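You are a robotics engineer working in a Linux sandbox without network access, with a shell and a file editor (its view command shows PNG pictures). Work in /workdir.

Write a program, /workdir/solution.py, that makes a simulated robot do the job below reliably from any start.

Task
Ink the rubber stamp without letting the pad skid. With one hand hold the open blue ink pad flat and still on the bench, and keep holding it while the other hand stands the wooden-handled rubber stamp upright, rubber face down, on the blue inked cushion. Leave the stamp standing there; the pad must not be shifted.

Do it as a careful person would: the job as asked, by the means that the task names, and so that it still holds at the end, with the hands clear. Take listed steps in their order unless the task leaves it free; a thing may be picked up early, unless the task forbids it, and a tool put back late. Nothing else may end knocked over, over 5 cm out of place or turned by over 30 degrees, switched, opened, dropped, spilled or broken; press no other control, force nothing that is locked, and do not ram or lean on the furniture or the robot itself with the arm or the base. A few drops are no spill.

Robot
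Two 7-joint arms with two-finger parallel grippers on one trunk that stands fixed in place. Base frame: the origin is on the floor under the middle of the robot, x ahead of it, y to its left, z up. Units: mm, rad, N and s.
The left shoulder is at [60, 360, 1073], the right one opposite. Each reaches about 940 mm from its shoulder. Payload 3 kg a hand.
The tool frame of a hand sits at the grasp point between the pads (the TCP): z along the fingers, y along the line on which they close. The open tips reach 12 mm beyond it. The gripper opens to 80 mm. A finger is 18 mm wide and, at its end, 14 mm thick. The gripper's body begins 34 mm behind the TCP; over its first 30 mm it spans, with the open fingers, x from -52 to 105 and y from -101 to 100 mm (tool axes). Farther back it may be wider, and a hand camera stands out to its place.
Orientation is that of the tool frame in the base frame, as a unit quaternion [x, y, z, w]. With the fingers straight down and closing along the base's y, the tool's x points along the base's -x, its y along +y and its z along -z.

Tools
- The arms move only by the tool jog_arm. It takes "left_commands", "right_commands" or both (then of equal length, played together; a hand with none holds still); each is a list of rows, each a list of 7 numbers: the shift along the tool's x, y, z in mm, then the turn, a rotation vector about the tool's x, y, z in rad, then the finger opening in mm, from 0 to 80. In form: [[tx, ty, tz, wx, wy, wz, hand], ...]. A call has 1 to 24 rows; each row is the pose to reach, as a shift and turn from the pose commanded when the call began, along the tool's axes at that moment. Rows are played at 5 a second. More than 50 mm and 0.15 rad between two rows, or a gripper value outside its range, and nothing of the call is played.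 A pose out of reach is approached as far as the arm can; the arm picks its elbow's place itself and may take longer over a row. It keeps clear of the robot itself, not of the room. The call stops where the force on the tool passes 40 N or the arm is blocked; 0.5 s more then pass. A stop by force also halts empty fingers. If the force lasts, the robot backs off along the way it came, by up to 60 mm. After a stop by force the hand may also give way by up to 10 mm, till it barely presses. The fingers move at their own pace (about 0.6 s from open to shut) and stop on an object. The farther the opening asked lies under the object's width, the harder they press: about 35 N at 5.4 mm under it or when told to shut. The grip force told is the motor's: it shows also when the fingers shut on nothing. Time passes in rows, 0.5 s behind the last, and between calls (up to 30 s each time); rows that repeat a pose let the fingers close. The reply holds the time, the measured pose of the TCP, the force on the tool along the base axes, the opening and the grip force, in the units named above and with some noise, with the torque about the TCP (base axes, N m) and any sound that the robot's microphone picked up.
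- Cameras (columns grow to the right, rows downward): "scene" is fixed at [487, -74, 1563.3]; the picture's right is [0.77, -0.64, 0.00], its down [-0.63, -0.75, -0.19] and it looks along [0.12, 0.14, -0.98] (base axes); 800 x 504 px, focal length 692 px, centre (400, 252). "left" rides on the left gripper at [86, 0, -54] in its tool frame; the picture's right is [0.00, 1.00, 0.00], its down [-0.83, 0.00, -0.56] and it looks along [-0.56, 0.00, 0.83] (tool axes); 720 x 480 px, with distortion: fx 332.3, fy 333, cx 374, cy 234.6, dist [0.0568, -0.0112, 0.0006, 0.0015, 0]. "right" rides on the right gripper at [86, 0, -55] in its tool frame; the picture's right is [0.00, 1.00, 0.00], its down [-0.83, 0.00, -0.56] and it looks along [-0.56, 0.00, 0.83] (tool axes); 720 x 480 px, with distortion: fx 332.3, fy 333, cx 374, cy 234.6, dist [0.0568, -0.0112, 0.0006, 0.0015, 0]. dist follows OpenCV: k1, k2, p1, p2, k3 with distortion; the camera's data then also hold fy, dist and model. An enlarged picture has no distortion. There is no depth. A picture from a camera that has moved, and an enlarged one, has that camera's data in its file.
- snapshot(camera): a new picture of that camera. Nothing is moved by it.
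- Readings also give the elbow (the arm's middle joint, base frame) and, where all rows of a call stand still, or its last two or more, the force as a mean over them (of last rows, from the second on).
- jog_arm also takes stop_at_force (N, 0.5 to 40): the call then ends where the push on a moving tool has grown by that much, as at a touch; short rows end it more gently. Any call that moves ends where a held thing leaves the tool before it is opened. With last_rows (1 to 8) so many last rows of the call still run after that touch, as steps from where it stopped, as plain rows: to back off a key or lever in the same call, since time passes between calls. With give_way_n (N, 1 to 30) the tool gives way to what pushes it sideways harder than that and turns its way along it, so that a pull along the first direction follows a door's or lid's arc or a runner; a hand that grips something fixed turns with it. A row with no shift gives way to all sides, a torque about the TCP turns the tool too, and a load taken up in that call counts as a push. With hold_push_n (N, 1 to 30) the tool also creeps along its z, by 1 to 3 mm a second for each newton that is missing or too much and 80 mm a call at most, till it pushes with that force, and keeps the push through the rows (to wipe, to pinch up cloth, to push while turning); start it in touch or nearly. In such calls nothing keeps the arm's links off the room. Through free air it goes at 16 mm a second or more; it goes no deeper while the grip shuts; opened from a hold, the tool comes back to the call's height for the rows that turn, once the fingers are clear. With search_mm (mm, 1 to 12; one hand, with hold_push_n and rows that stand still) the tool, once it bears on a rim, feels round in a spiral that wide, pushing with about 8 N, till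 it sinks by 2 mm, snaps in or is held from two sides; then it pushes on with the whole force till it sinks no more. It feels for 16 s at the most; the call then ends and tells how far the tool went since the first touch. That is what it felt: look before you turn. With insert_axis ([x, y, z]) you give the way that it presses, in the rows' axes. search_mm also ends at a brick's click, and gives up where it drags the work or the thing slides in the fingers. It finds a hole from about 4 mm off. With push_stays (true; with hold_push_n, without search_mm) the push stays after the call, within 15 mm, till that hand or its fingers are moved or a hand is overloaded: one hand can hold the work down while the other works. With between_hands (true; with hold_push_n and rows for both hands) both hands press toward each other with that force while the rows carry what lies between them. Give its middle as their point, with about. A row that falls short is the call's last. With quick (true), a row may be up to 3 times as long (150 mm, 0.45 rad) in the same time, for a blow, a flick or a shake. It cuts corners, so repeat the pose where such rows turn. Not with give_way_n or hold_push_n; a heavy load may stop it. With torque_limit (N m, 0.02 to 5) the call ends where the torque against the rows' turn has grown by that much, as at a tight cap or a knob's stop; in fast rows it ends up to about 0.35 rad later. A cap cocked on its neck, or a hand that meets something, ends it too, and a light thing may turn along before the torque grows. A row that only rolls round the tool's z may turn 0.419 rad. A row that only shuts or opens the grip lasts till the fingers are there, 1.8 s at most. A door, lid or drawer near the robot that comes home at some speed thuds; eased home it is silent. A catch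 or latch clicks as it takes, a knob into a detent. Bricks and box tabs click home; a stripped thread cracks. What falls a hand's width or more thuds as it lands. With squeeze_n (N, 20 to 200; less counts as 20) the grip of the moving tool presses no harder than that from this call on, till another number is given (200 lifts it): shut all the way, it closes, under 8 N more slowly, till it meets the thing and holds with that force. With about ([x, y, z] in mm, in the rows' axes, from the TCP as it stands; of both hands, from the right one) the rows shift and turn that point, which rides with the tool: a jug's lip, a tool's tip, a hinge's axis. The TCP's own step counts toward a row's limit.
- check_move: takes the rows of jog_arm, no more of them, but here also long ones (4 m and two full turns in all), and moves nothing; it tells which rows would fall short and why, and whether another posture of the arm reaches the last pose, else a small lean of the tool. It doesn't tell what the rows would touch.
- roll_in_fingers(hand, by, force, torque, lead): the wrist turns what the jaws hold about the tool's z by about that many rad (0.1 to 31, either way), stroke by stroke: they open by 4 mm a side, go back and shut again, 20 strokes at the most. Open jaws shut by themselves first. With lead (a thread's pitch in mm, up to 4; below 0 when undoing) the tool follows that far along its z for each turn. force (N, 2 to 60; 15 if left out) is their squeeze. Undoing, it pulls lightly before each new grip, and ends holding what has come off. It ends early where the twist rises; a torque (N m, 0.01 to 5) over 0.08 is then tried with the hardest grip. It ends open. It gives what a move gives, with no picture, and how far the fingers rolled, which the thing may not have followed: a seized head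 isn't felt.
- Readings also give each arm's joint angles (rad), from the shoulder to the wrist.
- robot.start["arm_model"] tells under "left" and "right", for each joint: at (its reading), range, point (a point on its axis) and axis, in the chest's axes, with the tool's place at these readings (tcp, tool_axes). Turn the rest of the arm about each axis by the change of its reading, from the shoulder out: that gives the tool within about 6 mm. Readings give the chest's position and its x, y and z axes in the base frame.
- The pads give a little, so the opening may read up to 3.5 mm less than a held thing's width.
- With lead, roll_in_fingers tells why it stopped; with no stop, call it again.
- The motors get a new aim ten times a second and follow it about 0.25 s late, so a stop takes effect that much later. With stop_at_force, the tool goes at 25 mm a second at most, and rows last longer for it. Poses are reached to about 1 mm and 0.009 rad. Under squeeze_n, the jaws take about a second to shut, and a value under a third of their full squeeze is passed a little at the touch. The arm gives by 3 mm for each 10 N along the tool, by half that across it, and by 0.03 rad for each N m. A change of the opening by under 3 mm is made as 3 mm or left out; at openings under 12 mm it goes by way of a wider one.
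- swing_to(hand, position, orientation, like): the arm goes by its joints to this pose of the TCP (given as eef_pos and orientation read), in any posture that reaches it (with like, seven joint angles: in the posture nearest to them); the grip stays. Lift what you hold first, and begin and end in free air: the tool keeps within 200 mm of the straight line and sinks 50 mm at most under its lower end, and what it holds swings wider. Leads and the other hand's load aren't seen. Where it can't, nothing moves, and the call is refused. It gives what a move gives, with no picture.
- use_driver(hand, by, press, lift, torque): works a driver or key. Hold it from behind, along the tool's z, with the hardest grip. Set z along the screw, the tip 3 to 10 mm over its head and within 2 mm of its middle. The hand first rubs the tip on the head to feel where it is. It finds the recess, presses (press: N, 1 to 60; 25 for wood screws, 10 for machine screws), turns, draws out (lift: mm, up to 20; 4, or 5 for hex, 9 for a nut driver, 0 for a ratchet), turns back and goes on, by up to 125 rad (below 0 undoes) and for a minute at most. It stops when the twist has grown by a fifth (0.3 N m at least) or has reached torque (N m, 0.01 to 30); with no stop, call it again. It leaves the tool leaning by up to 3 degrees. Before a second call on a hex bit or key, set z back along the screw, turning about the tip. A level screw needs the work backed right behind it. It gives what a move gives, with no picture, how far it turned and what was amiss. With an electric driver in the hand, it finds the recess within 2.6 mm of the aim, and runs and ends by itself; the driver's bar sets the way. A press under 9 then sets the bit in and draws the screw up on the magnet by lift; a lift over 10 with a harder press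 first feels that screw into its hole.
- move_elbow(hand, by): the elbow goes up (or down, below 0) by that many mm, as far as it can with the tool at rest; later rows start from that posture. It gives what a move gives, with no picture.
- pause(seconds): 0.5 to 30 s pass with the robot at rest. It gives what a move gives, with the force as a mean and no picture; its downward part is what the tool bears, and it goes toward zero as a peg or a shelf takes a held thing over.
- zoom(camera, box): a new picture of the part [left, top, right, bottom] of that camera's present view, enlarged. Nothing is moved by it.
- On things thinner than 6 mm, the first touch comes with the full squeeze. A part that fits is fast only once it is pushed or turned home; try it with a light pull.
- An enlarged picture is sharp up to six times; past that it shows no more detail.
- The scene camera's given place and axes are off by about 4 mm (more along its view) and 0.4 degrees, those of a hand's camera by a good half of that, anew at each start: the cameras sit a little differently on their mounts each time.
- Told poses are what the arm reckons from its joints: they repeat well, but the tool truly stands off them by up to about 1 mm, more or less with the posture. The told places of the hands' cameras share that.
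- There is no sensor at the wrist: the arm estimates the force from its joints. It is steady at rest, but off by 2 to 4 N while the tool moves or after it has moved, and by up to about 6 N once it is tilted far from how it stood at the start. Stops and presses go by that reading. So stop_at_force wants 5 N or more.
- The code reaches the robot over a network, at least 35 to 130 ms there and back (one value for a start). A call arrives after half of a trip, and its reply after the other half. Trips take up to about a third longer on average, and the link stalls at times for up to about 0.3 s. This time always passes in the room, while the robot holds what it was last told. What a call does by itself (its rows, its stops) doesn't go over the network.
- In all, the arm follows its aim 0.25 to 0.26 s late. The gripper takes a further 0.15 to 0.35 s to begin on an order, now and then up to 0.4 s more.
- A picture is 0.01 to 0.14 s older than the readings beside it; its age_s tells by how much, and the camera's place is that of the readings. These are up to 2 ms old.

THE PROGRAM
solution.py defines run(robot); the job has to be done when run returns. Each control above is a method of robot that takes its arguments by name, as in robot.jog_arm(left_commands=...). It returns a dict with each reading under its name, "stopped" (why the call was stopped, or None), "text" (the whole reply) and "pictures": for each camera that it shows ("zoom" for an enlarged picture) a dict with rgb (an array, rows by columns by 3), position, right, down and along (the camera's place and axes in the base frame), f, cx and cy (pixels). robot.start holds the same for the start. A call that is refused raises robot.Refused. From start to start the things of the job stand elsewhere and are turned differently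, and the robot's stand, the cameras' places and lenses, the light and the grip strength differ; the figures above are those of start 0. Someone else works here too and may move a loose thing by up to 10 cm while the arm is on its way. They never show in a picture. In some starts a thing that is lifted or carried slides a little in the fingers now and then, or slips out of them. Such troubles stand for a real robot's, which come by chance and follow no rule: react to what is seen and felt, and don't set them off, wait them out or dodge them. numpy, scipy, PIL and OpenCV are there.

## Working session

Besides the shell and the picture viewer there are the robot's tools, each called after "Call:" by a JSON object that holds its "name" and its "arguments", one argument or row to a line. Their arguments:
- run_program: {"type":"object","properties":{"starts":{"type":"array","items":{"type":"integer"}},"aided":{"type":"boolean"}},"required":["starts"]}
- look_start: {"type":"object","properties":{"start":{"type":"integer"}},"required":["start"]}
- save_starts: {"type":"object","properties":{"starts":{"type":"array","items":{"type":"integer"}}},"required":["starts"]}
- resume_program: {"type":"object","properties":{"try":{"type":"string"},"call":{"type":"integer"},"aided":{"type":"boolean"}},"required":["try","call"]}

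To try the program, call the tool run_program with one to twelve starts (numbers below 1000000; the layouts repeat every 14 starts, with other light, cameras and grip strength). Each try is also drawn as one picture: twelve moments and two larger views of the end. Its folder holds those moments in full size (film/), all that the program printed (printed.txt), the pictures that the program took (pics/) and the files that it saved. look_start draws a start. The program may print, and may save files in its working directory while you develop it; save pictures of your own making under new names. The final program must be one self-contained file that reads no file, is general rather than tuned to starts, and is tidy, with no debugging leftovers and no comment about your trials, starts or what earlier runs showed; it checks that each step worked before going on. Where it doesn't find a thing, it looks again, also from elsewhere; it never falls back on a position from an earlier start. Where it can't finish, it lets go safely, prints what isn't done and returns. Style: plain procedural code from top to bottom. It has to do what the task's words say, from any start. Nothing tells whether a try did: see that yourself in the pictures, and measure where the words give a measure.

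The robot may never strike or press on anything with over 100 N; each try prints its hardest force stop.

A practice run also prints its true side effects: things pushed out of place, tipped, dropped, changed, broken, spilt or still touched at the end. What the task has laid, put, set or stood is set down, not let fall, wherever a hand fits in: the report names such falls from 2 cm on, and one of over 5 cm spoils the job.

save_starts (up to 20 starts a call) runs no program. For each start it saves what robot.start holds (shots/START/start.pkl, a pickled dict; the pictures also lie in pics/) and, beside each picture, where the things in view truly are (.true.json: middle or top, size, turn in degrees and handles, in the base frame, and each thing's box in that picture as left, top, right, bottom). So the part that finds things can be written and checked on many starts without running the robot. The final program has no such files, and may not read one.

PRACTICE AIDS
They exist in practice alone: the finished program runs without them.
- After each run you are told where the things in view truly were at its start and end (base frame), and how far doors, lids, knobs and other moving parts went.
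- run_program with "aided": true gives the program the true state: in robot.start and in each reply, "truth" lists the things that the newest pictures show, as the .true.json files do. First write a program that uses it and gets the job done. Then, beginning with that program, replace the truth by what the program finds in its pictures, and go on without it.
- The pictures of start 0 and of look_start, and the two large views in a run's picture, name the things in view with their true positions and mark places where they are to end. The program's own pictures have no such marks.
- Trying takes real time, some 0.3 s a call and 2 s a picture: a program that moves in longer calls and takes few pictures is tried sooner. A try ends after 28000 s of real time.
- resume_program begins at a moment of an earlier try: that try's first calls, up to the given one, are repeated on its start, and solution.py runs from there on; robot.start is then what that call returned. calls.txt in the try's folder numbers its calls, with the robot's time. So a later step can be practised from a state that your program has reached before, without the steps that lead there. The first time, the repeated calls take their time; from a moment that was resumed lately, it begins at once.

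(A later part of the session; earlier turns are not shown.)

View /workdir/pics/m0.png

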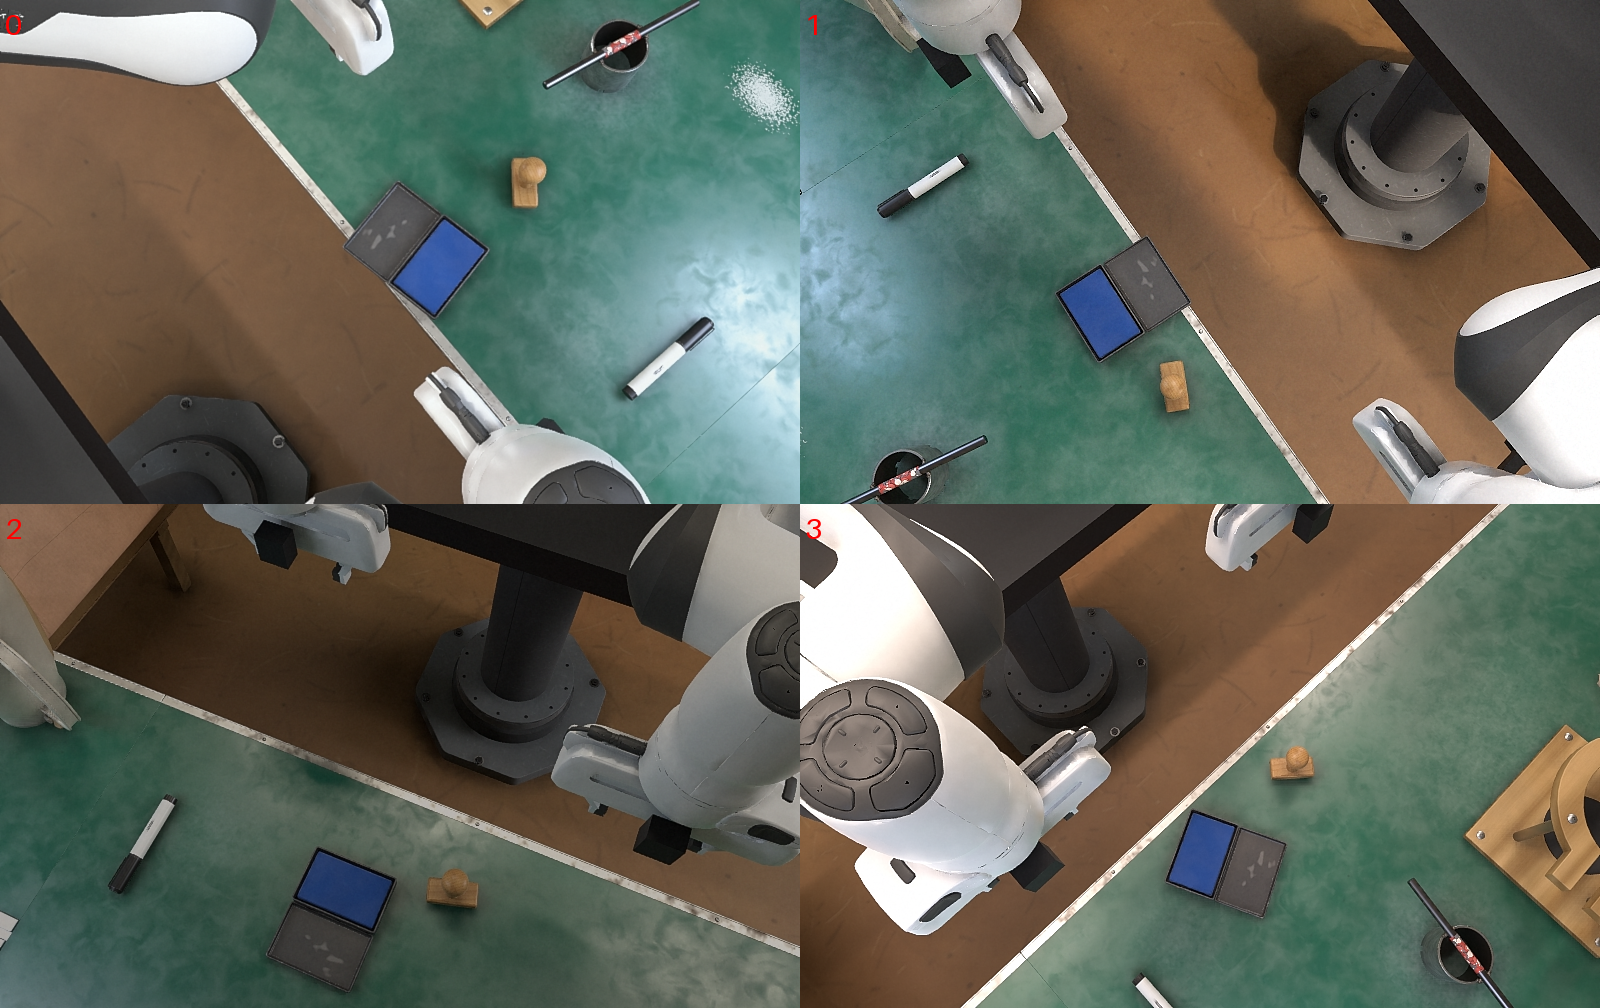

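View /workdir/pics/m4.png

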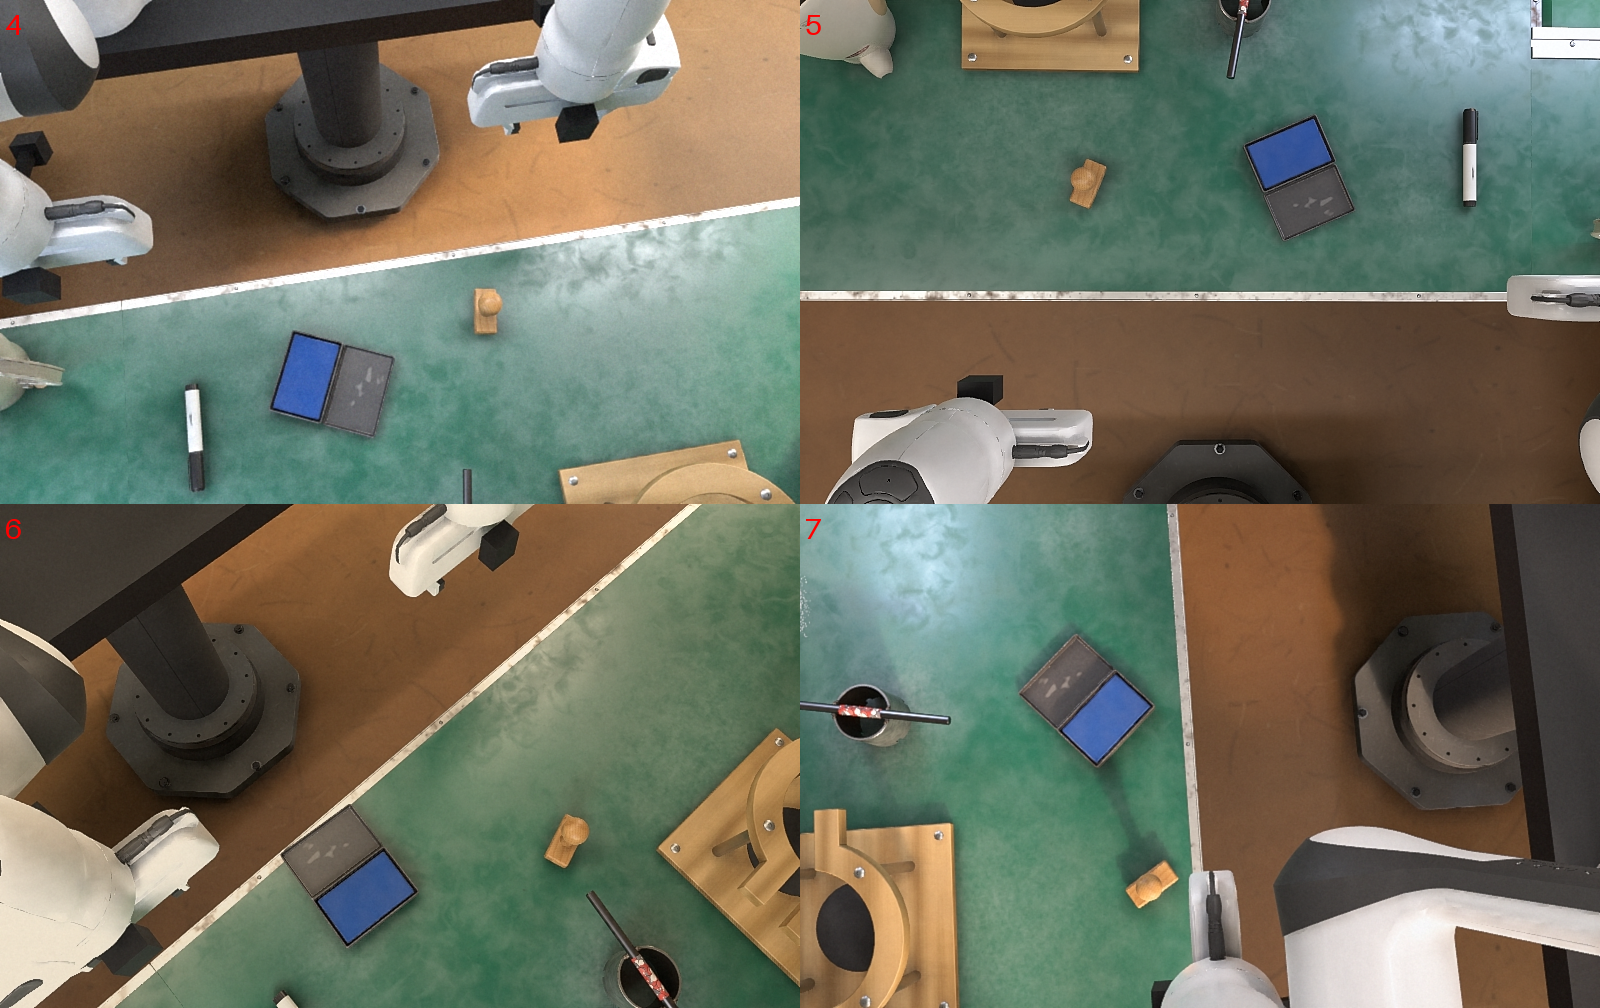

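View /workdir/pics/m8.png

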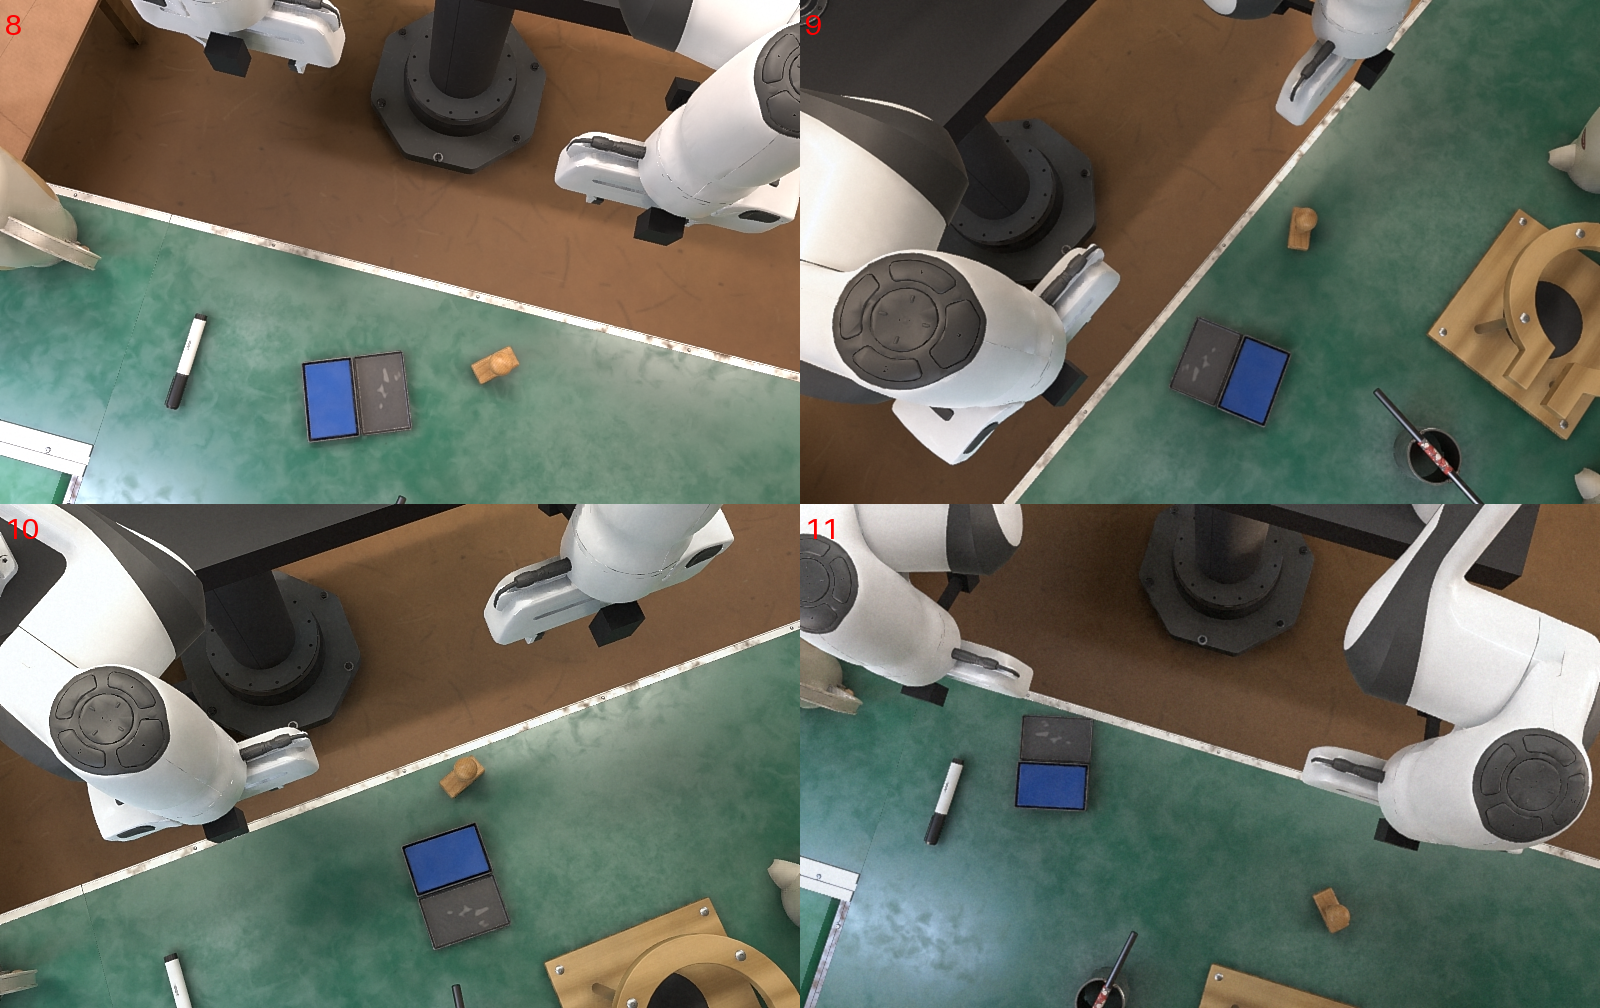

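View /workdir/pics/m12.png

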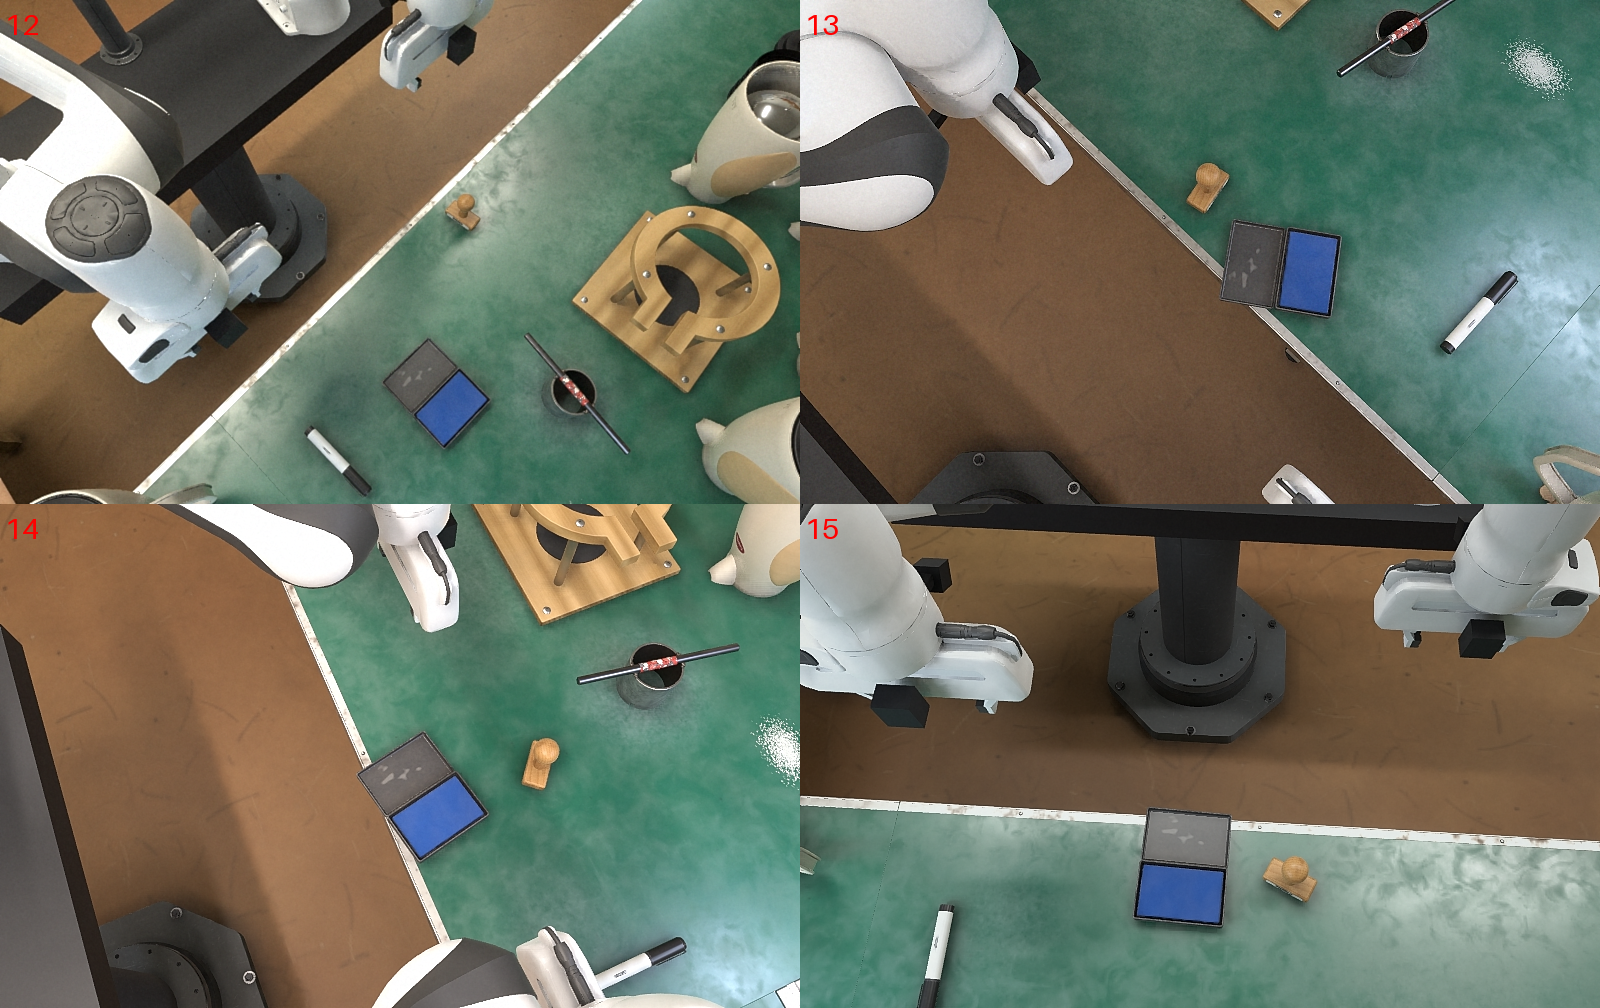

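```bash
cd /workdir; mkdir -p dev; cat > dev/base.py <<'EOF'
import numpy as np, cv2, pickle
from scipy.spatial.transform import Rotation as Rot

def pose(r, h):
    return np.array(r[h+'_eef_pos'], float), Rot.from_quat(r[h+'_orientation']).as_matrix()

def tool(az, tilt, roll):
    """fingers point tilt off straight down, toward azimuth az; roll about own z"""
    down = np.array([[-1,0,0],[0,1,0],[0,0,-1.]])
    ax = np.array([np.sin(az), -np.cos(az), 0])
    return Rot.from_rotvec(ax*tilt).as_matrix() @ Rot.from_euler('z', roll).as_matrix() @ down

def rows_to(p0, R0, p, R, w, step=40, turn=0.12):
    d = R0.T @ (np.array(p) - p0); rv = Rot.from_matrix(R0.T @ R).as_rotvec()
    n = int(max(1, np.ceil(np.linalg.norm(d)/step), np.ceil(np.linalg.norm(rv)/turn)))
    return [[*map(float, d*k/n), *map(float, rv*k/n), w] for k in range(1, n+1)]

def move(robot, r, h, p, R, w=80, **kw):
    while True:
        p0, R0 = pose(r, h)
        rows = rows_to(p0, R0, p, R, w)
        r = robot.jog_arm(**{h+'_commands': rows[:24]}, **kw)
        if len(rows) <= 24 or r['stopped']: return r
EOF
cat dev/base.py > solution.py; cat >> solution.py <<'EOF'

def run(robot):
    r = robot.start
    D = np.radians
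    # start 4: pad (710,-72) yaw -23, stamp (647,147)
    r = move(robot, r, 'left', [600, 147, 850], tool(0, 0, 0)); print(r['text']); print(list(r['pictures']))
    r = move(robot, r, 'left', [590, 147, 780], tool(0, D(35), 0)); print(r['text'])
    s = robot.snapshot(camera='left'); print(s['text'], list(s.keys()))
    s = robot.zoom(camera='left', box=[260,100,500,260]); print(s['text'], {k:v for k,v in s['pictures']['zoom'].items() if k!='rgb'}, s['pictures']['zoom']['rgb'].shape)
    r = move(robot, r, 'left', [560, 250, 950], tool(0, 0, 0))
    r = move(robot, r, 'right', [620, -90, 850], tool(0, 0, 0)); print(r['text'])
    s = robot.snapshot(camera='right')
    r = move(robot, r, 'right', [600, -40, 775], tool(0, D(35), 0)); print(r['text'])
    s = robot.snapshot(camera='right')
    s = robot.zoom(camera='right', box=[200,60,500,260])
    r = move(robot, r, 'right', [560, -100, 950], tool(0, 0, 0))
    r = move(robot, r, 'right', [560, -100, 950], tool(D(90), D(50), D(90)))
    s = robot.snapshot(camera='right')
    s = robot.snapshot(camera='scene')
    s = robot.check_move(right_commands=[[0,0,100,0,0,0,80],[0,0,200,0,0,0,80],[0,0,300,0,0,0,80],[0,0,400,0,0,0,80]]); print(s)
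    s = robot.check_move(left_commands=[[0,-100,0,0,0,0,80],[0,-200,0,0,0,0,80],[0,-300,0,0,0,0,80],[0,-400,0,0,0,0,80]]); print(s)
    s = robot.check_move(left_commands=[[-100,0,0,0,0,0,80],[-200,0,0,0,0,0,80],[-300,0,0,0,0,0,80],[-400,0,0,0,0,0,80]]); print(s)
EOF
```

```text
(no output)
```

Call:
{"name": "run_program", "arguments": {
  "starts": [4],
  "aided": true
}}

```text
start 4: the program ran to its end; ended at 16 s after 17 calls; force stops 0; side effects: none; picture: runs/002_start4/film.png
truly, at the start (base frame, mm): ink pad middle [710.0, -72.0, 728.0], turned -23.0 degrees; rubber stamp middle [647.0, 147.0, 759.0], turned 170.0 degrees; ink pad top [696.0, -105.0, 734.0], turned -23.0 degrees; jug base middle [628.0, -522.0, 960.0], turned 78.0 degrees; based vacuum jug middle [633.0, -498.0, 841.0], turned 78.0 degrees; marker pen middle [750.0, -260.0, 729.0], turned 0.0 degrees; jug lid middle [629.0, -519.0, 729.0], turned to 0.0 degrees (shut 0.0, open 70.0)
truly, at the end (base frame, mm): ink pad middle [710.0, -72.0, 728.0], turned -23.0 degrees; rubber stamp middle [647.0, 147.0, 759.0], turned 170.0 degrees; ink pad top [696.0, -105.0, 734.0], turned -23.0 degrees; marker pen middle [750.0, -260.0, 729.0], turned 0.0 degrees; based vacuum jug middle [633.0, -498.0, 841.0], turned 78.0 degrees
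truly, parts that move: jug lid turns from 0 (shut) to 70 (open) degrees: 0 at the start, 0 to 0 on the way, 0 at the end
: [750.0, -260.0, 729.0], 'size': [135.0, 20.0, 18.0], 'yaw': 0.0, 'tilt': 0, 'foot_top_z': [720.0, 738.0]}, {'name': 'based vacuum jug', 'centre': [633.0, -498.0, 841.0], 'size': [205.0, 155.0, 242.0], 'yaw': 78.0, 'tilt': 0, 'foot_top_z': [720.0, 962.0], 'handles': [[653.0, -406.0, 827.0]]}], 'pictures': {}}
{'stopped': None, 'text': 'left hand would fall short: row 4 (row 4: the arm would meet the other arm; short by 66.0 mm and 0.0 rad; no clear posture reaches the last pose from here)', 'left hand would fall short': 'row 4 (row 4: the arm would meet the other arm; short by 66.0 mm and 0.0 rad; no clear posture reaches the last pose from here)', 'truth': [{'name': 'ink pad', 'centre': [710.0, -72.0, 728.0], 'size': [110.0, 144.0, 16.0], 'yaw': -23.0, 'tilt': 0, 'foot_top_z': [720.0, 736.0]}, {'name': 'rubber stamp', 'centre': [647.0, 147.0, 759.0], 'size': [62.0, 32.0, 78.0], 'yaw': 170.0, 'tilt': 0, 'foot_top_z': [720.0, 798.0], 'handles': [[647.0, 147.0, 781.0]]}, {'name': 'ink pad', 'top': [696.0, -105.0, 734.0], 'size': [96.0, 58.0], 'yaw': -23.0}, {'name': 'marker pen', 'centre': [750.0, -260.0, 729.0], 'size': [135.0, 20.0, 18.0], 'yaw': 0.0, 'tilt': 0, 'foot_top_z': [720.0, 738.0]}, {'name': 'based vacuum jug', 'centre': [633.0, -498.0, 841.0], 'size': [205.0, 155.0, 242.0], 'yaw': 78.0, 'tilt': 0, 'foot_top_z': [720.0, 962.0], 'handles': [[653.0, -406.0, 827.0]]}], 'pictures': {}}
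{'stopped': None, 'text': 'left hand would fall short: row 3, 4 (row 3: the arm is stretched; short by 4.0 mm and 0.0 rad; no clear posture reaches the last pose from here)', 'left hand would fall short': 'row 3, 4 (row 3: the arm is stretched; short by 4.0 mm and 0.0 rad; no clear posture reaches the last pose from here)', 'truth': [{'name': 'ink pad', 'centre': [710.0, -72.0, 728.0], 'size': [110.0, 144.0, 16.0], 'yaw': -23.0, 'tilt': 0, 'foot_top_z': [720.0, 736.0]}, {'name': 'rubber stamp', 'centre': [647.0, 147.0, 759.0], 'size': [62.0, 32.0, 78.0], 'yaw': 170.0, 'tilt': 0, 'foot_top_z': [720.0, 798.0], 'handles': [[647.0, 147.0, 781.0]]}, {'name': 'ink pad', 'top': [696.0, -105.0, 734.0], 'size': [96.0, 58.0], 'yaw': -23.0}, {'name': 'marker pen', 'centre': [750.0, -260.0, 729.0], 'size': [135.0, 20.0, 18.0], 'yaw': 0.0, 'tilt': 0, 'foot_top_z': [720.0, 738.0]}, {'name': 'based vacuum jug', 'centre': [633.0, -498.0, 841.0], 'size': [205.0, 155.0, 242.0], 'yaw': 78.0, 'tilt': 0, 'foot_top_z': [720.0, 962.0], 'handles': [[653.0, -406.0, 827.0]]}], 'pictures': {}}
```

```bash
cd /workdir/runs/002_start4; ls -R . | head -60; cat calls.txt | cut -c1-200; cut -c1-400 printed.txt | head -70
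```

```text
.:
calls.txt
film
film.png
pics
printed.txt
solution.py

./film:
00_0s.png
01_0s.png
02_5s.png
03_5s.png
04_5s.png
05_12s.png
06_12s.png
07_15s.png
08_15s.png
09_15s.png
10_16s.png
11_16s.png

./pics:
000_left.json
000_left.png
000_right.json
000_right.png
000_scene.json
000_scene.png
003_left.json
003_left.png
004_zoom.json
004_zoom.png
008_right.json
008_right.png
010_right.json
010_right.png
011_zoom.json
011_zoom.png
015_right.json
015_right.png
016_scene.json
016_scene.png
1 1.6 s jog_arm
2 3.4 s jog_arm
3 3.4 s snapshot
4 3.5 s zoom
5 5.3 s jog_arm
6 7.3 s jog_arm
7 7.4 s snapshot
8 9.3 s jog_arm
9 9.4 s snapshot
10 9.5 s zoom
11 11.5 s jog_arm
12 15.1 s jog_arm
13 15.2 s snapshot
14 15.3 s snapshot
15 15.4 s check_move
16 15.4 s check_move
17 15.5 s check_move
time: 1.6
left_eef_pos: [600.3, 147.3, 849.4]
left_orientation: [0.0, 1.0, 0.001, -0.003]
left_wrist_force: [-0.1, 0.5, -1.1]
left_wrist_torque: [0.02, -0.01, -0.06]
left_gripper_width: 79.9
left_grip_force: 0.1
left_joint angles: [0.241, 0.436, 0.133, 2.103, -0.098, 0.614, 0.442]
left_elbow: [259.1, 300.0, 1324.8]
right_eef_pos: [574.9, -297.0, 980.6]
right_orientation: [0.0, 1.0, 0.0, 0.0]
right_wrist_force: [-0.2, -1.0, 0.5]
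right_wrist_torque: [0.13, -0.15, 0.0]
right_gripper_width: 79.9
right_grip_force: 0.0
right_joint angles: [0.098, 0.03, 0.023, 2.283, -0.002, 0.827, 0.122]
right_elbow: [151.1, -349.0, 1386.0]
left joints allow a turn about the tool's z of: [4.712, -2.269]
chest position: [-0.0, 0.0, 1073.0]
chest axes: [[1.0, 0.0, 0.0001], [0.0, 1.0, 0.0], [-0.0001, 0.0, 1.0]]
[]
time: 3.4
left_eef_pos: [590.6, 146.8, 781.2]
left_orientation: [-0.001, 0.953, -0.004, 0.302]
left_wrist_force: [0.6, -0.1, 0.1]
left_wrist_torque: [0.23, 0.0, -0.11]
left_gripper_width: 79.9
left_grip_force: 0.0
left_joint angles: [1.107, 0.798, -0.723, 2.354, -0.323, -0.408, 1.019]
left_elbow: [229.0, 144.0, 1248.8]
right_eef_pos: [574.7, -296.7, 980.3]
right_orientation: [0.0, 1.0, 0.0, 0.0]
right_wrist_force: [0.2, -0.3, 0.3]
right_wrist_torque: [0.2, 0.12, -0.02]
right_gripper_width: 79.9
right_grip_force: 0.0
right_joint angles: [0.099, 0.031, 0.023, 2.283, 0.0, 0.827, 0.122]
right_elbow: [151.1, -349.0, 1386.0]
left joints allow a turn about the tool's z of: [5.411, -2.443]
chest position: [0.1, 0.2, 1073.0]
chest axes: [[1.0, 0.0, 0.0], [0.0, 1.0, -0.0002], [0.0, 0.0002, 1.0]]
taken ['stopped', 'text', 'taken', 'truth', 'pictures']
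3.02 times; it has an f, cx and cy of its own {'position': array([488.8, 146.2, 775.5]), 'right': array([ 1.0e-04,  1.0e+00, -6.9e-03]), 'down': array([0.3503, 0.0064, 0.9366]), 'along': array([ 0.9366, -0.0025, -0.3503]), 'f': 1004.6, 'cx': 342.8, 'cy': 404.0, 'age_s': 0.033} (482, 720, 3)
time: 7.3
left_eef_pos: [558.7, 248.7, 949.7]
left_orientation: [0.001, 1.0, 0.005, 0.003]
left_wrist_force: [0.0, -1.0, -0.7]
left_wrist_torque: [0.3, -0.18, -0.12]
left_gripper_width: 79.9
left_grip_force: 0.0
left_joint angles: [0.11, 0.063, 0.112, 2.337, -0.028, 0.738, 0.241]
left_elbow: [160.1, 340.0, 1383.3]
right_eef_pos: [619.7, -89.6, 850.5]
right_orientation: [0.0, 1.0, -0.002, -0.001]
right_wrist_force: [-1.2, -1.2, 1.0]
right_wrist_torque: [0.1, -0.04, 0.01]
right_gripper_width: 79.9
right_grip_force: 0.1
right_joint angles: [0.342, 0.527, 0.112, 1.941, -0.093, 0.681, 0.513]
right_elbow: [272.8, -274.1, 1305.2]
right joints allow a turn about the tool's z of: [2.269, -4.712]
chest position: [-0.0, -0.1, 1073.0]
chest axes: [[1.0, 0.0001, 0.0001], [-0.0001, 1.0, 0.0001], [-0.0001, -0.0001, 1.0]]
time: 9.3
left_eef_pos: [558.7, 249.0, 949.4]
left_orientation: [0.001, 1.0, 0.005, 0.003]
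left_wrist_force: [1.4, -1.5, -0.7]
left_wrist_torque: [0.39, -0.03, -0.14]
left_gripper_width: 79.9
left_grip_force: 0.1
```

View /workdir/runs/002_start4/film.png

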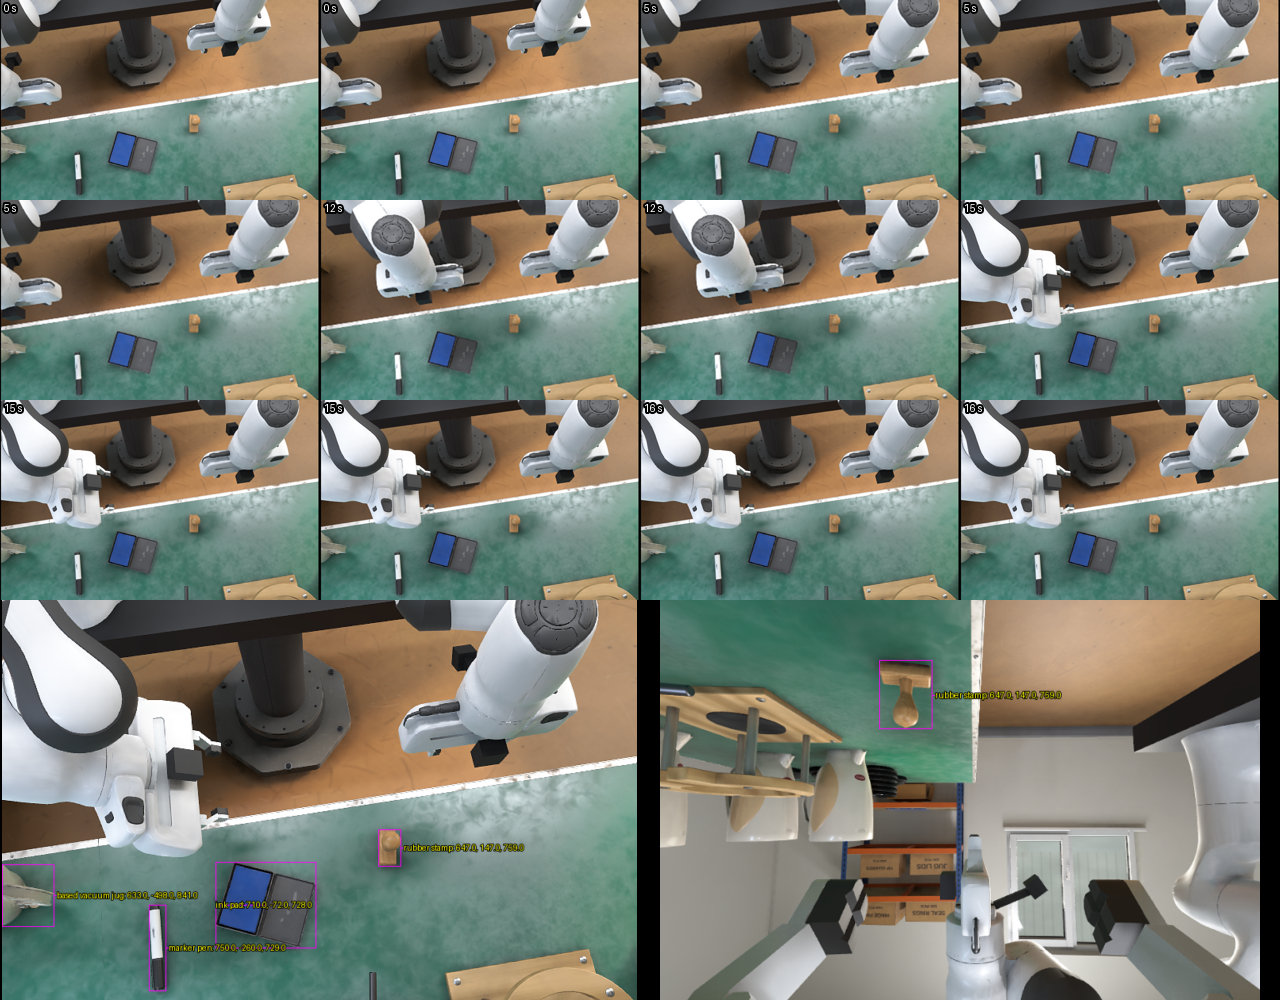

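```bash
cd /workdir/runs/002_start4/pics; python3 -c "
from PIL import Image
M=Image.new('RGB',(1440,964))
for k,n in enumerate(['004_zoom','008_right','010_right','011_zoom']): M.paste(Image.open(n+'.png'),((k%2)*720,(k//2)*482))
M.save('/workdir/pics/a.png')"; cat 011_zoom.json; cat 015_right.json
```

```text
{"position": [498.6, -40.4, 771.0], "right": [-0.0012, 1.0, 0.0036], "down": [0.3539, -0.003, 0.9353], "along": [0.9353, 0.0024, -0.3539], "f": 806.5, "cx": 417.1, "cy": 418.8, "age_s": 0.05}{"position": [559.8, -197.8, 919.4], "right": [-1.0, 0.0028, -0.0019], "down": [-0.0017, 0.101, 0.9949], "along": [0.0029, 0.9949, -0.101], "f": 332.3, "cx": 374.0, "cy": 234.6, "fy": 333.0, "dist": [0.0568, -0.0112, 0.0006, 0.0015, 0], "model": "radial", "age_s": 0.051}
```

View /workdir/pics/a.png

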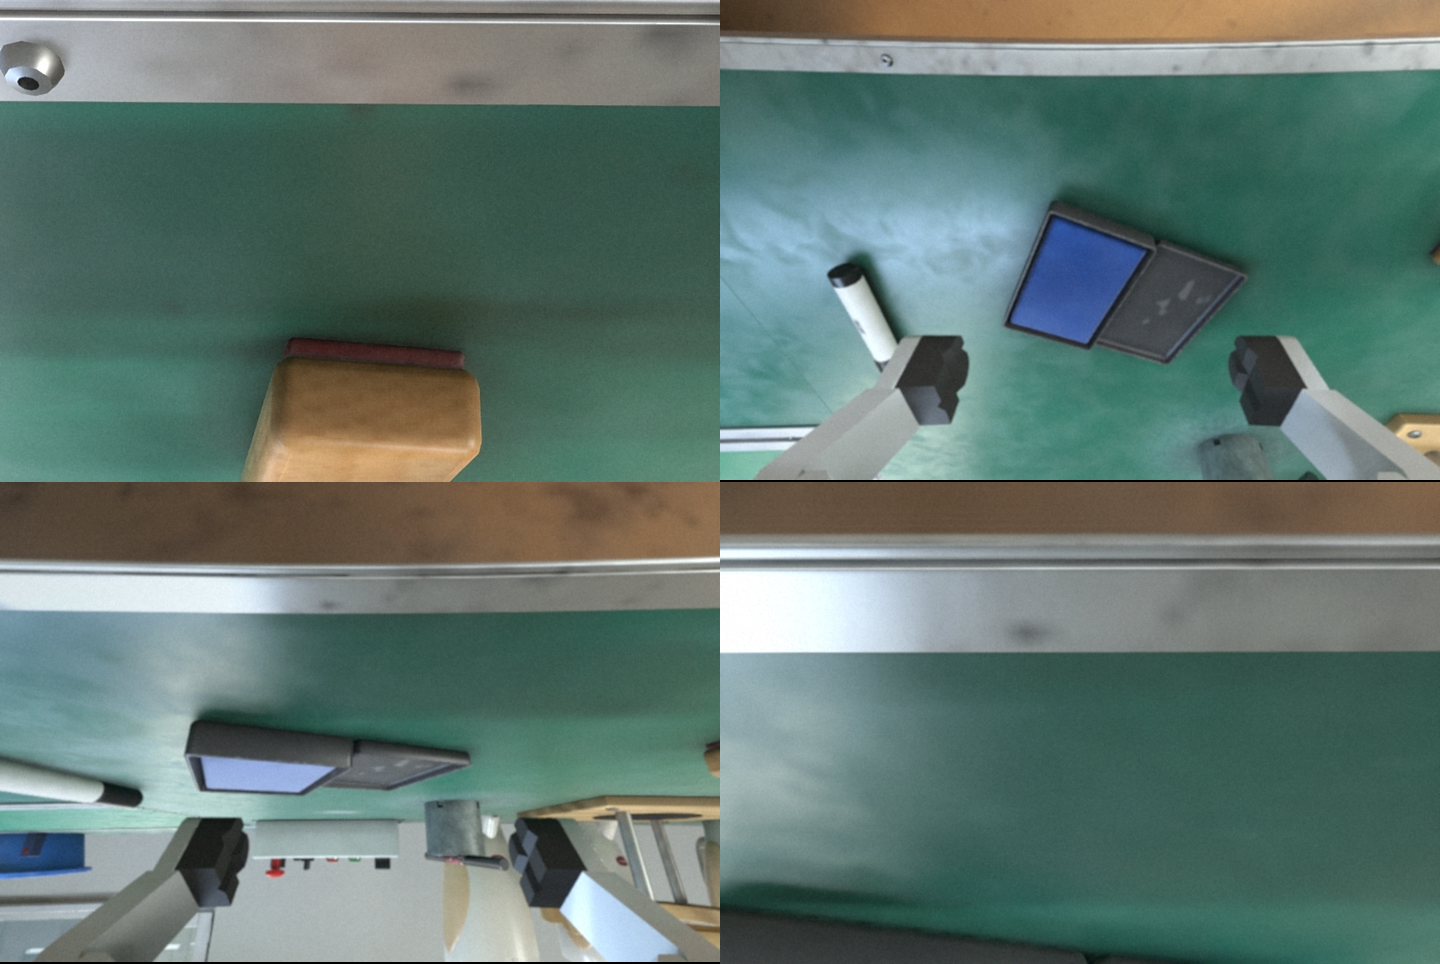

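```bash
cd /workdir; cat >> dev/base.py <<'EOF'

def project(cam, P):
    d = np.atleast_2d(P) - cam['position']
    x = d @ cam['right']; y = d @ cam['down']; z = d @ cam['along']
    x, y = x/z, y/z
    if 'dist' in cam:
        k1,k2,p1,p2,k3 = cam['dist']; r2 = x*x+y*y; g = 1+k1*r2+k2*r2*r2+k3*r2**3
        x, y = x*g+2*p1*x*y+p2*(r2+2*x*x), y*g+p1*(r2+2*y*y)+2*p2*x*y
    return np.stack([cam['f']*x+cam['cx'], cam.get('fy',cam['f'])*y+cam['cy']],-1)

def zoom_at(robot, c, P, half):
    cam = robot.snapshot(camera=c)['pictures'][c]
    u, v = project(cam, np.array(P,float))[0]
    H, W = cam['rgb'].shape[:2]
    hw, hh = half*1.5, half
    u = np.clip(u, hw, W-hw); v = np.clip(v, hh, H-hh)
    return robot.zoom(camera=c, box=[int(u-hw), int(v-hh), int(u+hw), int(v+hh)])['pictures']['zoom']
EOF
cat dev/base.py > solution.py; cat >> solution.py <<'EOF'

def short(r, h):
    print(r['time'], r['stopped'], r[h+'_eef_pos'], r[h+'_wrist_force'], r[h+'_gripper_width'], r[h+'_grip_force'])
def run(robot):
    r = robot.start
    D = np.radians
    # start 4: pad (710,-72) yaw -23, stamp (647,147)
    r = move(robot, r, 'left', [600, 330, 900], tool(0, 0, 0))
    r = move(robot, r, 'right', [640, -60, 900], tool(D(80), D(50), D(80)))
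    r = move(robot, r, 'right', [636, 40, 790], tool(D(80), D(50), D(80)))
    zoom_at(robot, 'right', [647,147,759], 60)
    r = move(robot, r, 'right', [560, 0, 960], tool(D(90), D(50), D(90)))
    r = move(robot, r, 'left', [560, 330, 850], tool(0, 0, 0)); print(r['left_eef_pos'], r['left_orientation'], r['left_joint angles'])
    zoom_at(robot, 'right', [560,330,930], 110)
    r = move(robot, r, 'left', [560, 330, 850], tool(0, 0, D(90))); print(r['left_eef_pos'], r['left_orientation'], r['left_joint angles'])
    zoom_at(robot, 'right', [560,330,930], 110)
    r = move(robot, r, 'left', [560, 330, 850], tool(0, 0, D(-90))); print(r['left_eef_pos'], r['left_orientation'], r['left_joint angles'])
    zoom_at(robot, 'right', [560,330,930], 110)
    zoom_at(robot, 'right', [560,330,860], 45)
    r = move(robot, r, 'right', [600, -60, 900], tool(0, 0, 0))
    r = move(robot, r, 'right', [600, -40, 780], tool(0, D(25), 0))
    zoom_at(robot, 'right', [710,-72,728], 90)
    r = move(robot, r, 'right', [690, -60, 820], tool(0, 0, 0))
    zoom_at(robot, 'right', [710,-72,728], 120)
    r = move(robot, r, 'right', [724, -39, 750], tool(0, 0, D(-23)), w=0); short(r,'right')
    r = robot.pause(seconds=0.5); short(r,'right')
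    r = robot.jog_arm(right_commands=[[0,0,2*k,0,0,0,0] for k in range(1,12)], stop_at_force=5); print(r['text'])
    r = robot.pause(seconds=0.5); short(r,'right')
    r = robot.jog_arm(right_commands=[[0,0,0,0,0,0,0] for k in range(1,8)], hold_push_n=10, push_stays=True); print(r['text'])
    r = robot.pause(seconds=1); short(r,'right')
    r = move(robot, r, 'left', [560, 330, 900], tool(0, 0, 0)); short(r,'right')
    robot.snapshot(camera='right')
    r = robot.pause(seconds=1); short(r,'right')
    r = move(robot, r, 'right', [724, -39, 800], tool(0, 0, D(-23)), w=0); short(r,'right')
EOF
```

```text
(no output)
```

Call:
{"name": "run_program", "arguments": {
  "starts": [4]
}}

```text
start 4: the program ran to its end; ended at 42 s after 35 calls; force stops 0; side effects: none; picture: runs/003_start4/film.png
truly, at the start (base frame, mm): ink pad middle [710.0, -72.0, 728.0], turned -23.0 degrees; rubber stamp middle [647.0, 147.0, 759.0], turned 170.0 degrees; ink pad top [696.0, -105.0, 734.0], turned -23.0 degrees; jug base middle [628.0, -522.0, 960.0], turned 78.0 degrees; based vacuum jug middle [633.0, -498.0, 841.0], turned 78.0 degrees; marker pen middle [750.0, -260.0, 729.0], turned 0.0 degrees; jug lid middle [629.0, -519.0, 729.0], turned to 0.0 degrees (shut 0.0, open 70.0)
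truly, at the end (base frame, mm): ink pad middle [711.0, -72.0, 728.0], turned -23.0 degrees; rubber stamp middle [647.0, 147.0, 759.0], turned 170.0 degrees; ink pad top [697.0, -105.0, 734.0], turned -23.0 degrees; marker pen middle [750.0, -260.0, 729.0], turned 0.0 degrees; socket wrench middle [950.0, 60.0, 756.0], turned -10.0 degrees; baseless vacuum jug middle [942.0, 592.0, 841.0], turned 30.0 degrees
truly, parts that move: jug lid turns from 0 (shut) to 70 (open) degrees: 0 at the start, 0 to 0 on the way, 0 at the end
85, 0.065]
[561.0, 330.0, 850.5] [0.708, -0.707, -0.001, 0.002] [0.3, 0.267, -0.227, 2.389, 0.127, 0.499, 1.539]
[560.7, 329.4, 850.3] [0.99, -0.14, 0.001, 0.0] [1.477, 1.449, -1.496, 2.272, 1.525, 1.435, 2.072]
25.9 None [724.8, -39.6, 750.2] [0.2, -0.2, 0.6] 0.0 19.4
27.0 None [724.7, -39.5, 750.0] [-0.3, -0.4, 0.4] 0.0 20.2
time: 29.6
left_eef_pos: [560.2, 329.9, 850.6]
left_orientation: [0.99, -0.14, 0.001, -0.001]
left_wrist_force: [0.6, -0.6, -0.9]
left_wrist_torque: [0.08, -0.03, -0.21]
left_gripper_width: 79.9
left_grip_force: 0.1
left_joint angles: [1.477, 1.447, -1.496, 2.274, 1.525, 1.433, 2.072]
left_elbow: [171.1, 54.9, 1106.1]
right_eef_pos: [725.1, -38.9, 736.4]
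right_orientation: [0.199, 0.98, 0.0, 0.001]
right_wrist_force: [-1.4, -0.6, 0.4]
right_wrist_torque: [0.17, -0.1, 0.12]
right_gripper_width: 0.0
right_grip_force: 19.5
right_joint angles: [0.543, 1.079, -0.127, 1.265, 0.155, 0.806, 0.775]
right_elbow: [337.2, -205.0, 1150.0]
right joints allow a turn about the tool's z of: [1.571, -4.887]
chest position: [0.1, 0.0, 1073.0]
chest axes: [[1.0, 0.0, 0.0], [0.0, 1.0, 0.0], [0.0, 0.0, 1.0]]
stopped in row 10 (right hand): the force on the tool changed by as much as was asked; the commanded pose now lies on the row's line, as far along as the tool got
30.7 None [725.1, -39.0, 736.4] [-1.4, -0.4, 0.4] 0.0 20.0
time: 32.6
left_eef_pos: [560.1, 330.0, 850.8]
left_orientation: [0.99, -0.14, 0.001, -0.001]
left_wrist_force: [0.7, -0.6, -0.8]
left_mean force: [0.65, -0.6, -0.86]
left_wrist_torque: [0.07, -0.01, -0.21]
left_gripper_width: 79.9
left_grip_force: 0.0
left_joint angles: [1.477, 1.447, -1.496, 2.274, 1.525, 1.433, 2.072]
left_elbow: [171.1, 54.9, 1106.1]
right_eef_pos: [725.9, -38.7, 736.2]
right_orientation: [0.198, 0.98, 0.001, 0.002]
right_wrist_force: [-4.2, -2.1, 11.6]
right_mean force: [-3.22, -1.73, 9.16]
right_still pressing with: 10
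right_wrist_torque: [0.16, -0.05, 0.07]
right_gripper_width: 0.0
right_grip_force: 19.7
right_joint angles: [0.543, 1.082, -0.127, 1.262, 0.155, 0.803, 0.773]
right_elbow: [337.0, -205.1, 1149.3]
right joints allow a turn about the tool's z of: [1.571, -4.887]
chest position: [-0.2, 0.0, 1073.0]
chest axes: [[1.0, 0.0, 0.0003], [0.0, 1.0, 0.0], [-0.0003, 0.0, 1.0]]
34.2 None [725.9, -38.7, 736.3] [-3.2, -1.7, 9.6] 0.0 19.7
39.6 None [726.1, -38.6, 736.3] [-2.2, -1.3, 9.5] 0.0 19.6
41.2 None [726.2, -38.6, 736.3] [-2.1, -1.3, 9.4] 0.0 19.3
42.4 None [722.0, -39.3, 793.9] [-0.8, 0.0, 1.5] 0.0 18.9
```

```bash
cd /workdir/runs/003_start4/pics; ls; head -4 ../printed.txt; python3 -c "
from PIL import Image
import glob
f=sorted(glob.glob('*zoom.png'))
M=Image.new('RGB',(1440,1446))
for k,n in enumerate([f[0],f[1],f[2],f[4],f[5],f[6]]): M.paste(Image.open(n),((k%2)*720,(k//2)*482))
M.save('/workdir/pics/a.png')"; for f in *zoom.json; do echo $f; cat $f; echo; done
```

```text
000_left.json
000_left.png
000_right.json
000_right.png
000_scene.json
000_scene.png
005_right.json
005_right.png
006_zoom.json
006_zoom.png
009_right.json
009_right.png
010_zoom.json
010_zoom.png
013_right.json
013_right.png
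014_zoom.json
014_zoom.png
017_right.json
017_right.png
018_zoom.json
018_zoom.png
019_right.json
019_right.png
020_zoom.json
020_zoom.png
024_right.json
024_right.png
025_zoom.json
025_zoom.png
027_right.json
027_right.png
028_zoom.json
028_zoom.png
039_right.json
039_right.png
[559.7, 329.9, 849.6] [0.0, 1.0, 0.0, 0.001] [0.047, 0.258, 0.012, 2.398, -0.007, 0.485, 0.065]
[561.0, 330.0, 850.5] [0.708, -0.707, -0.001, 0.002] [0.3, 0.267, -0.227, 2.389, 0.127, 0.499, 1.539]
[560.7, 329.4, 850.3] [0.99, -0.14, 0.001, 0.0] [1.477, 1.449, -1.496, 2.272, 1.525, 1.435, 2.072]
25.9 None [724.8, -39.6, 750.2] [0.2, -0.2, 0.6] 0.0 19.4
006_zoom.json
{"position": [617.5, -55.1, 759.3], "right": [-0.9845, 0.175, 0.0055], "down": [0.0227, 0.0969, 0.995], "along": [0.1736, 0.9798, -0.0993], "f": 1335.5, "cx": 320.8, "cy": 111.9, "age_s": 0.055}
010_zoom.json
{"position": [559.2, -96.4, 929.6], "right": [-1.0, 0.0011, 0.0005], "down": [0.0006, 0.1074, 0.9942], "along": [0.001, 0.9942, -0.1074], "f": 734.9, "cx": 362.9, "cy": 164.5, "age_s": 0.023}
014_zoom.json
{"position": [559.3, -96.5, 929.6], "right": [-1.0, 0.0012, 0.0004], "down": [0.0005, 0.1074, 0.9942], "along": [0.0012, 0.9942, -0.1074], "f": 734.9, "cx": 362.9, "cy": 164.5, "age_s": 0.045}
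018_zoom.json
{"position": [559.3, -96.5, 929.6], "right": [-1.0, 0.0012, 0.0004], "down": [0.0005, 0.1074, 0.9942], "along": [0.0011, 0.9942, -0.1074], "f": 734.9, "cx": 362.9, "cy": 164.5, "age_s": 0.026}
020_zoom.json
{"position": [559.3, -96.5, 929.6], "right": [-1.0, 0.0012, 0.0004], "down": [0.0005, 0.1074, 0.9942], "along": [0.0011, 0.9942, -0.1074], "f": 1775.8, "cx": 362.9, "cy": 339.9, "age_s": 0.03}
025_zoom.json
{"position": [499.1, -41.1, 793.3], "right": [-0.003, 1.0, 0.0002], "down": [0.5131, 0.0014, 0.8583], "along": [0.8583, 0.0027, -0.5131], "f": 895.7, "cx": 491.9, "cy": 28.2, "age_s": 0.03}
028_zoom.json
{"position": [604.5, -60.0, 874.4], "right": [0.0013, 1.0, -0.0012], "down": [0.8273, -0.0004, 0.5618], "along": [0.5618, -0.0018, -0.8273], "f": 673.9, "cx": 403.5, "cy": 222.5, "age_s": 0.053}
```

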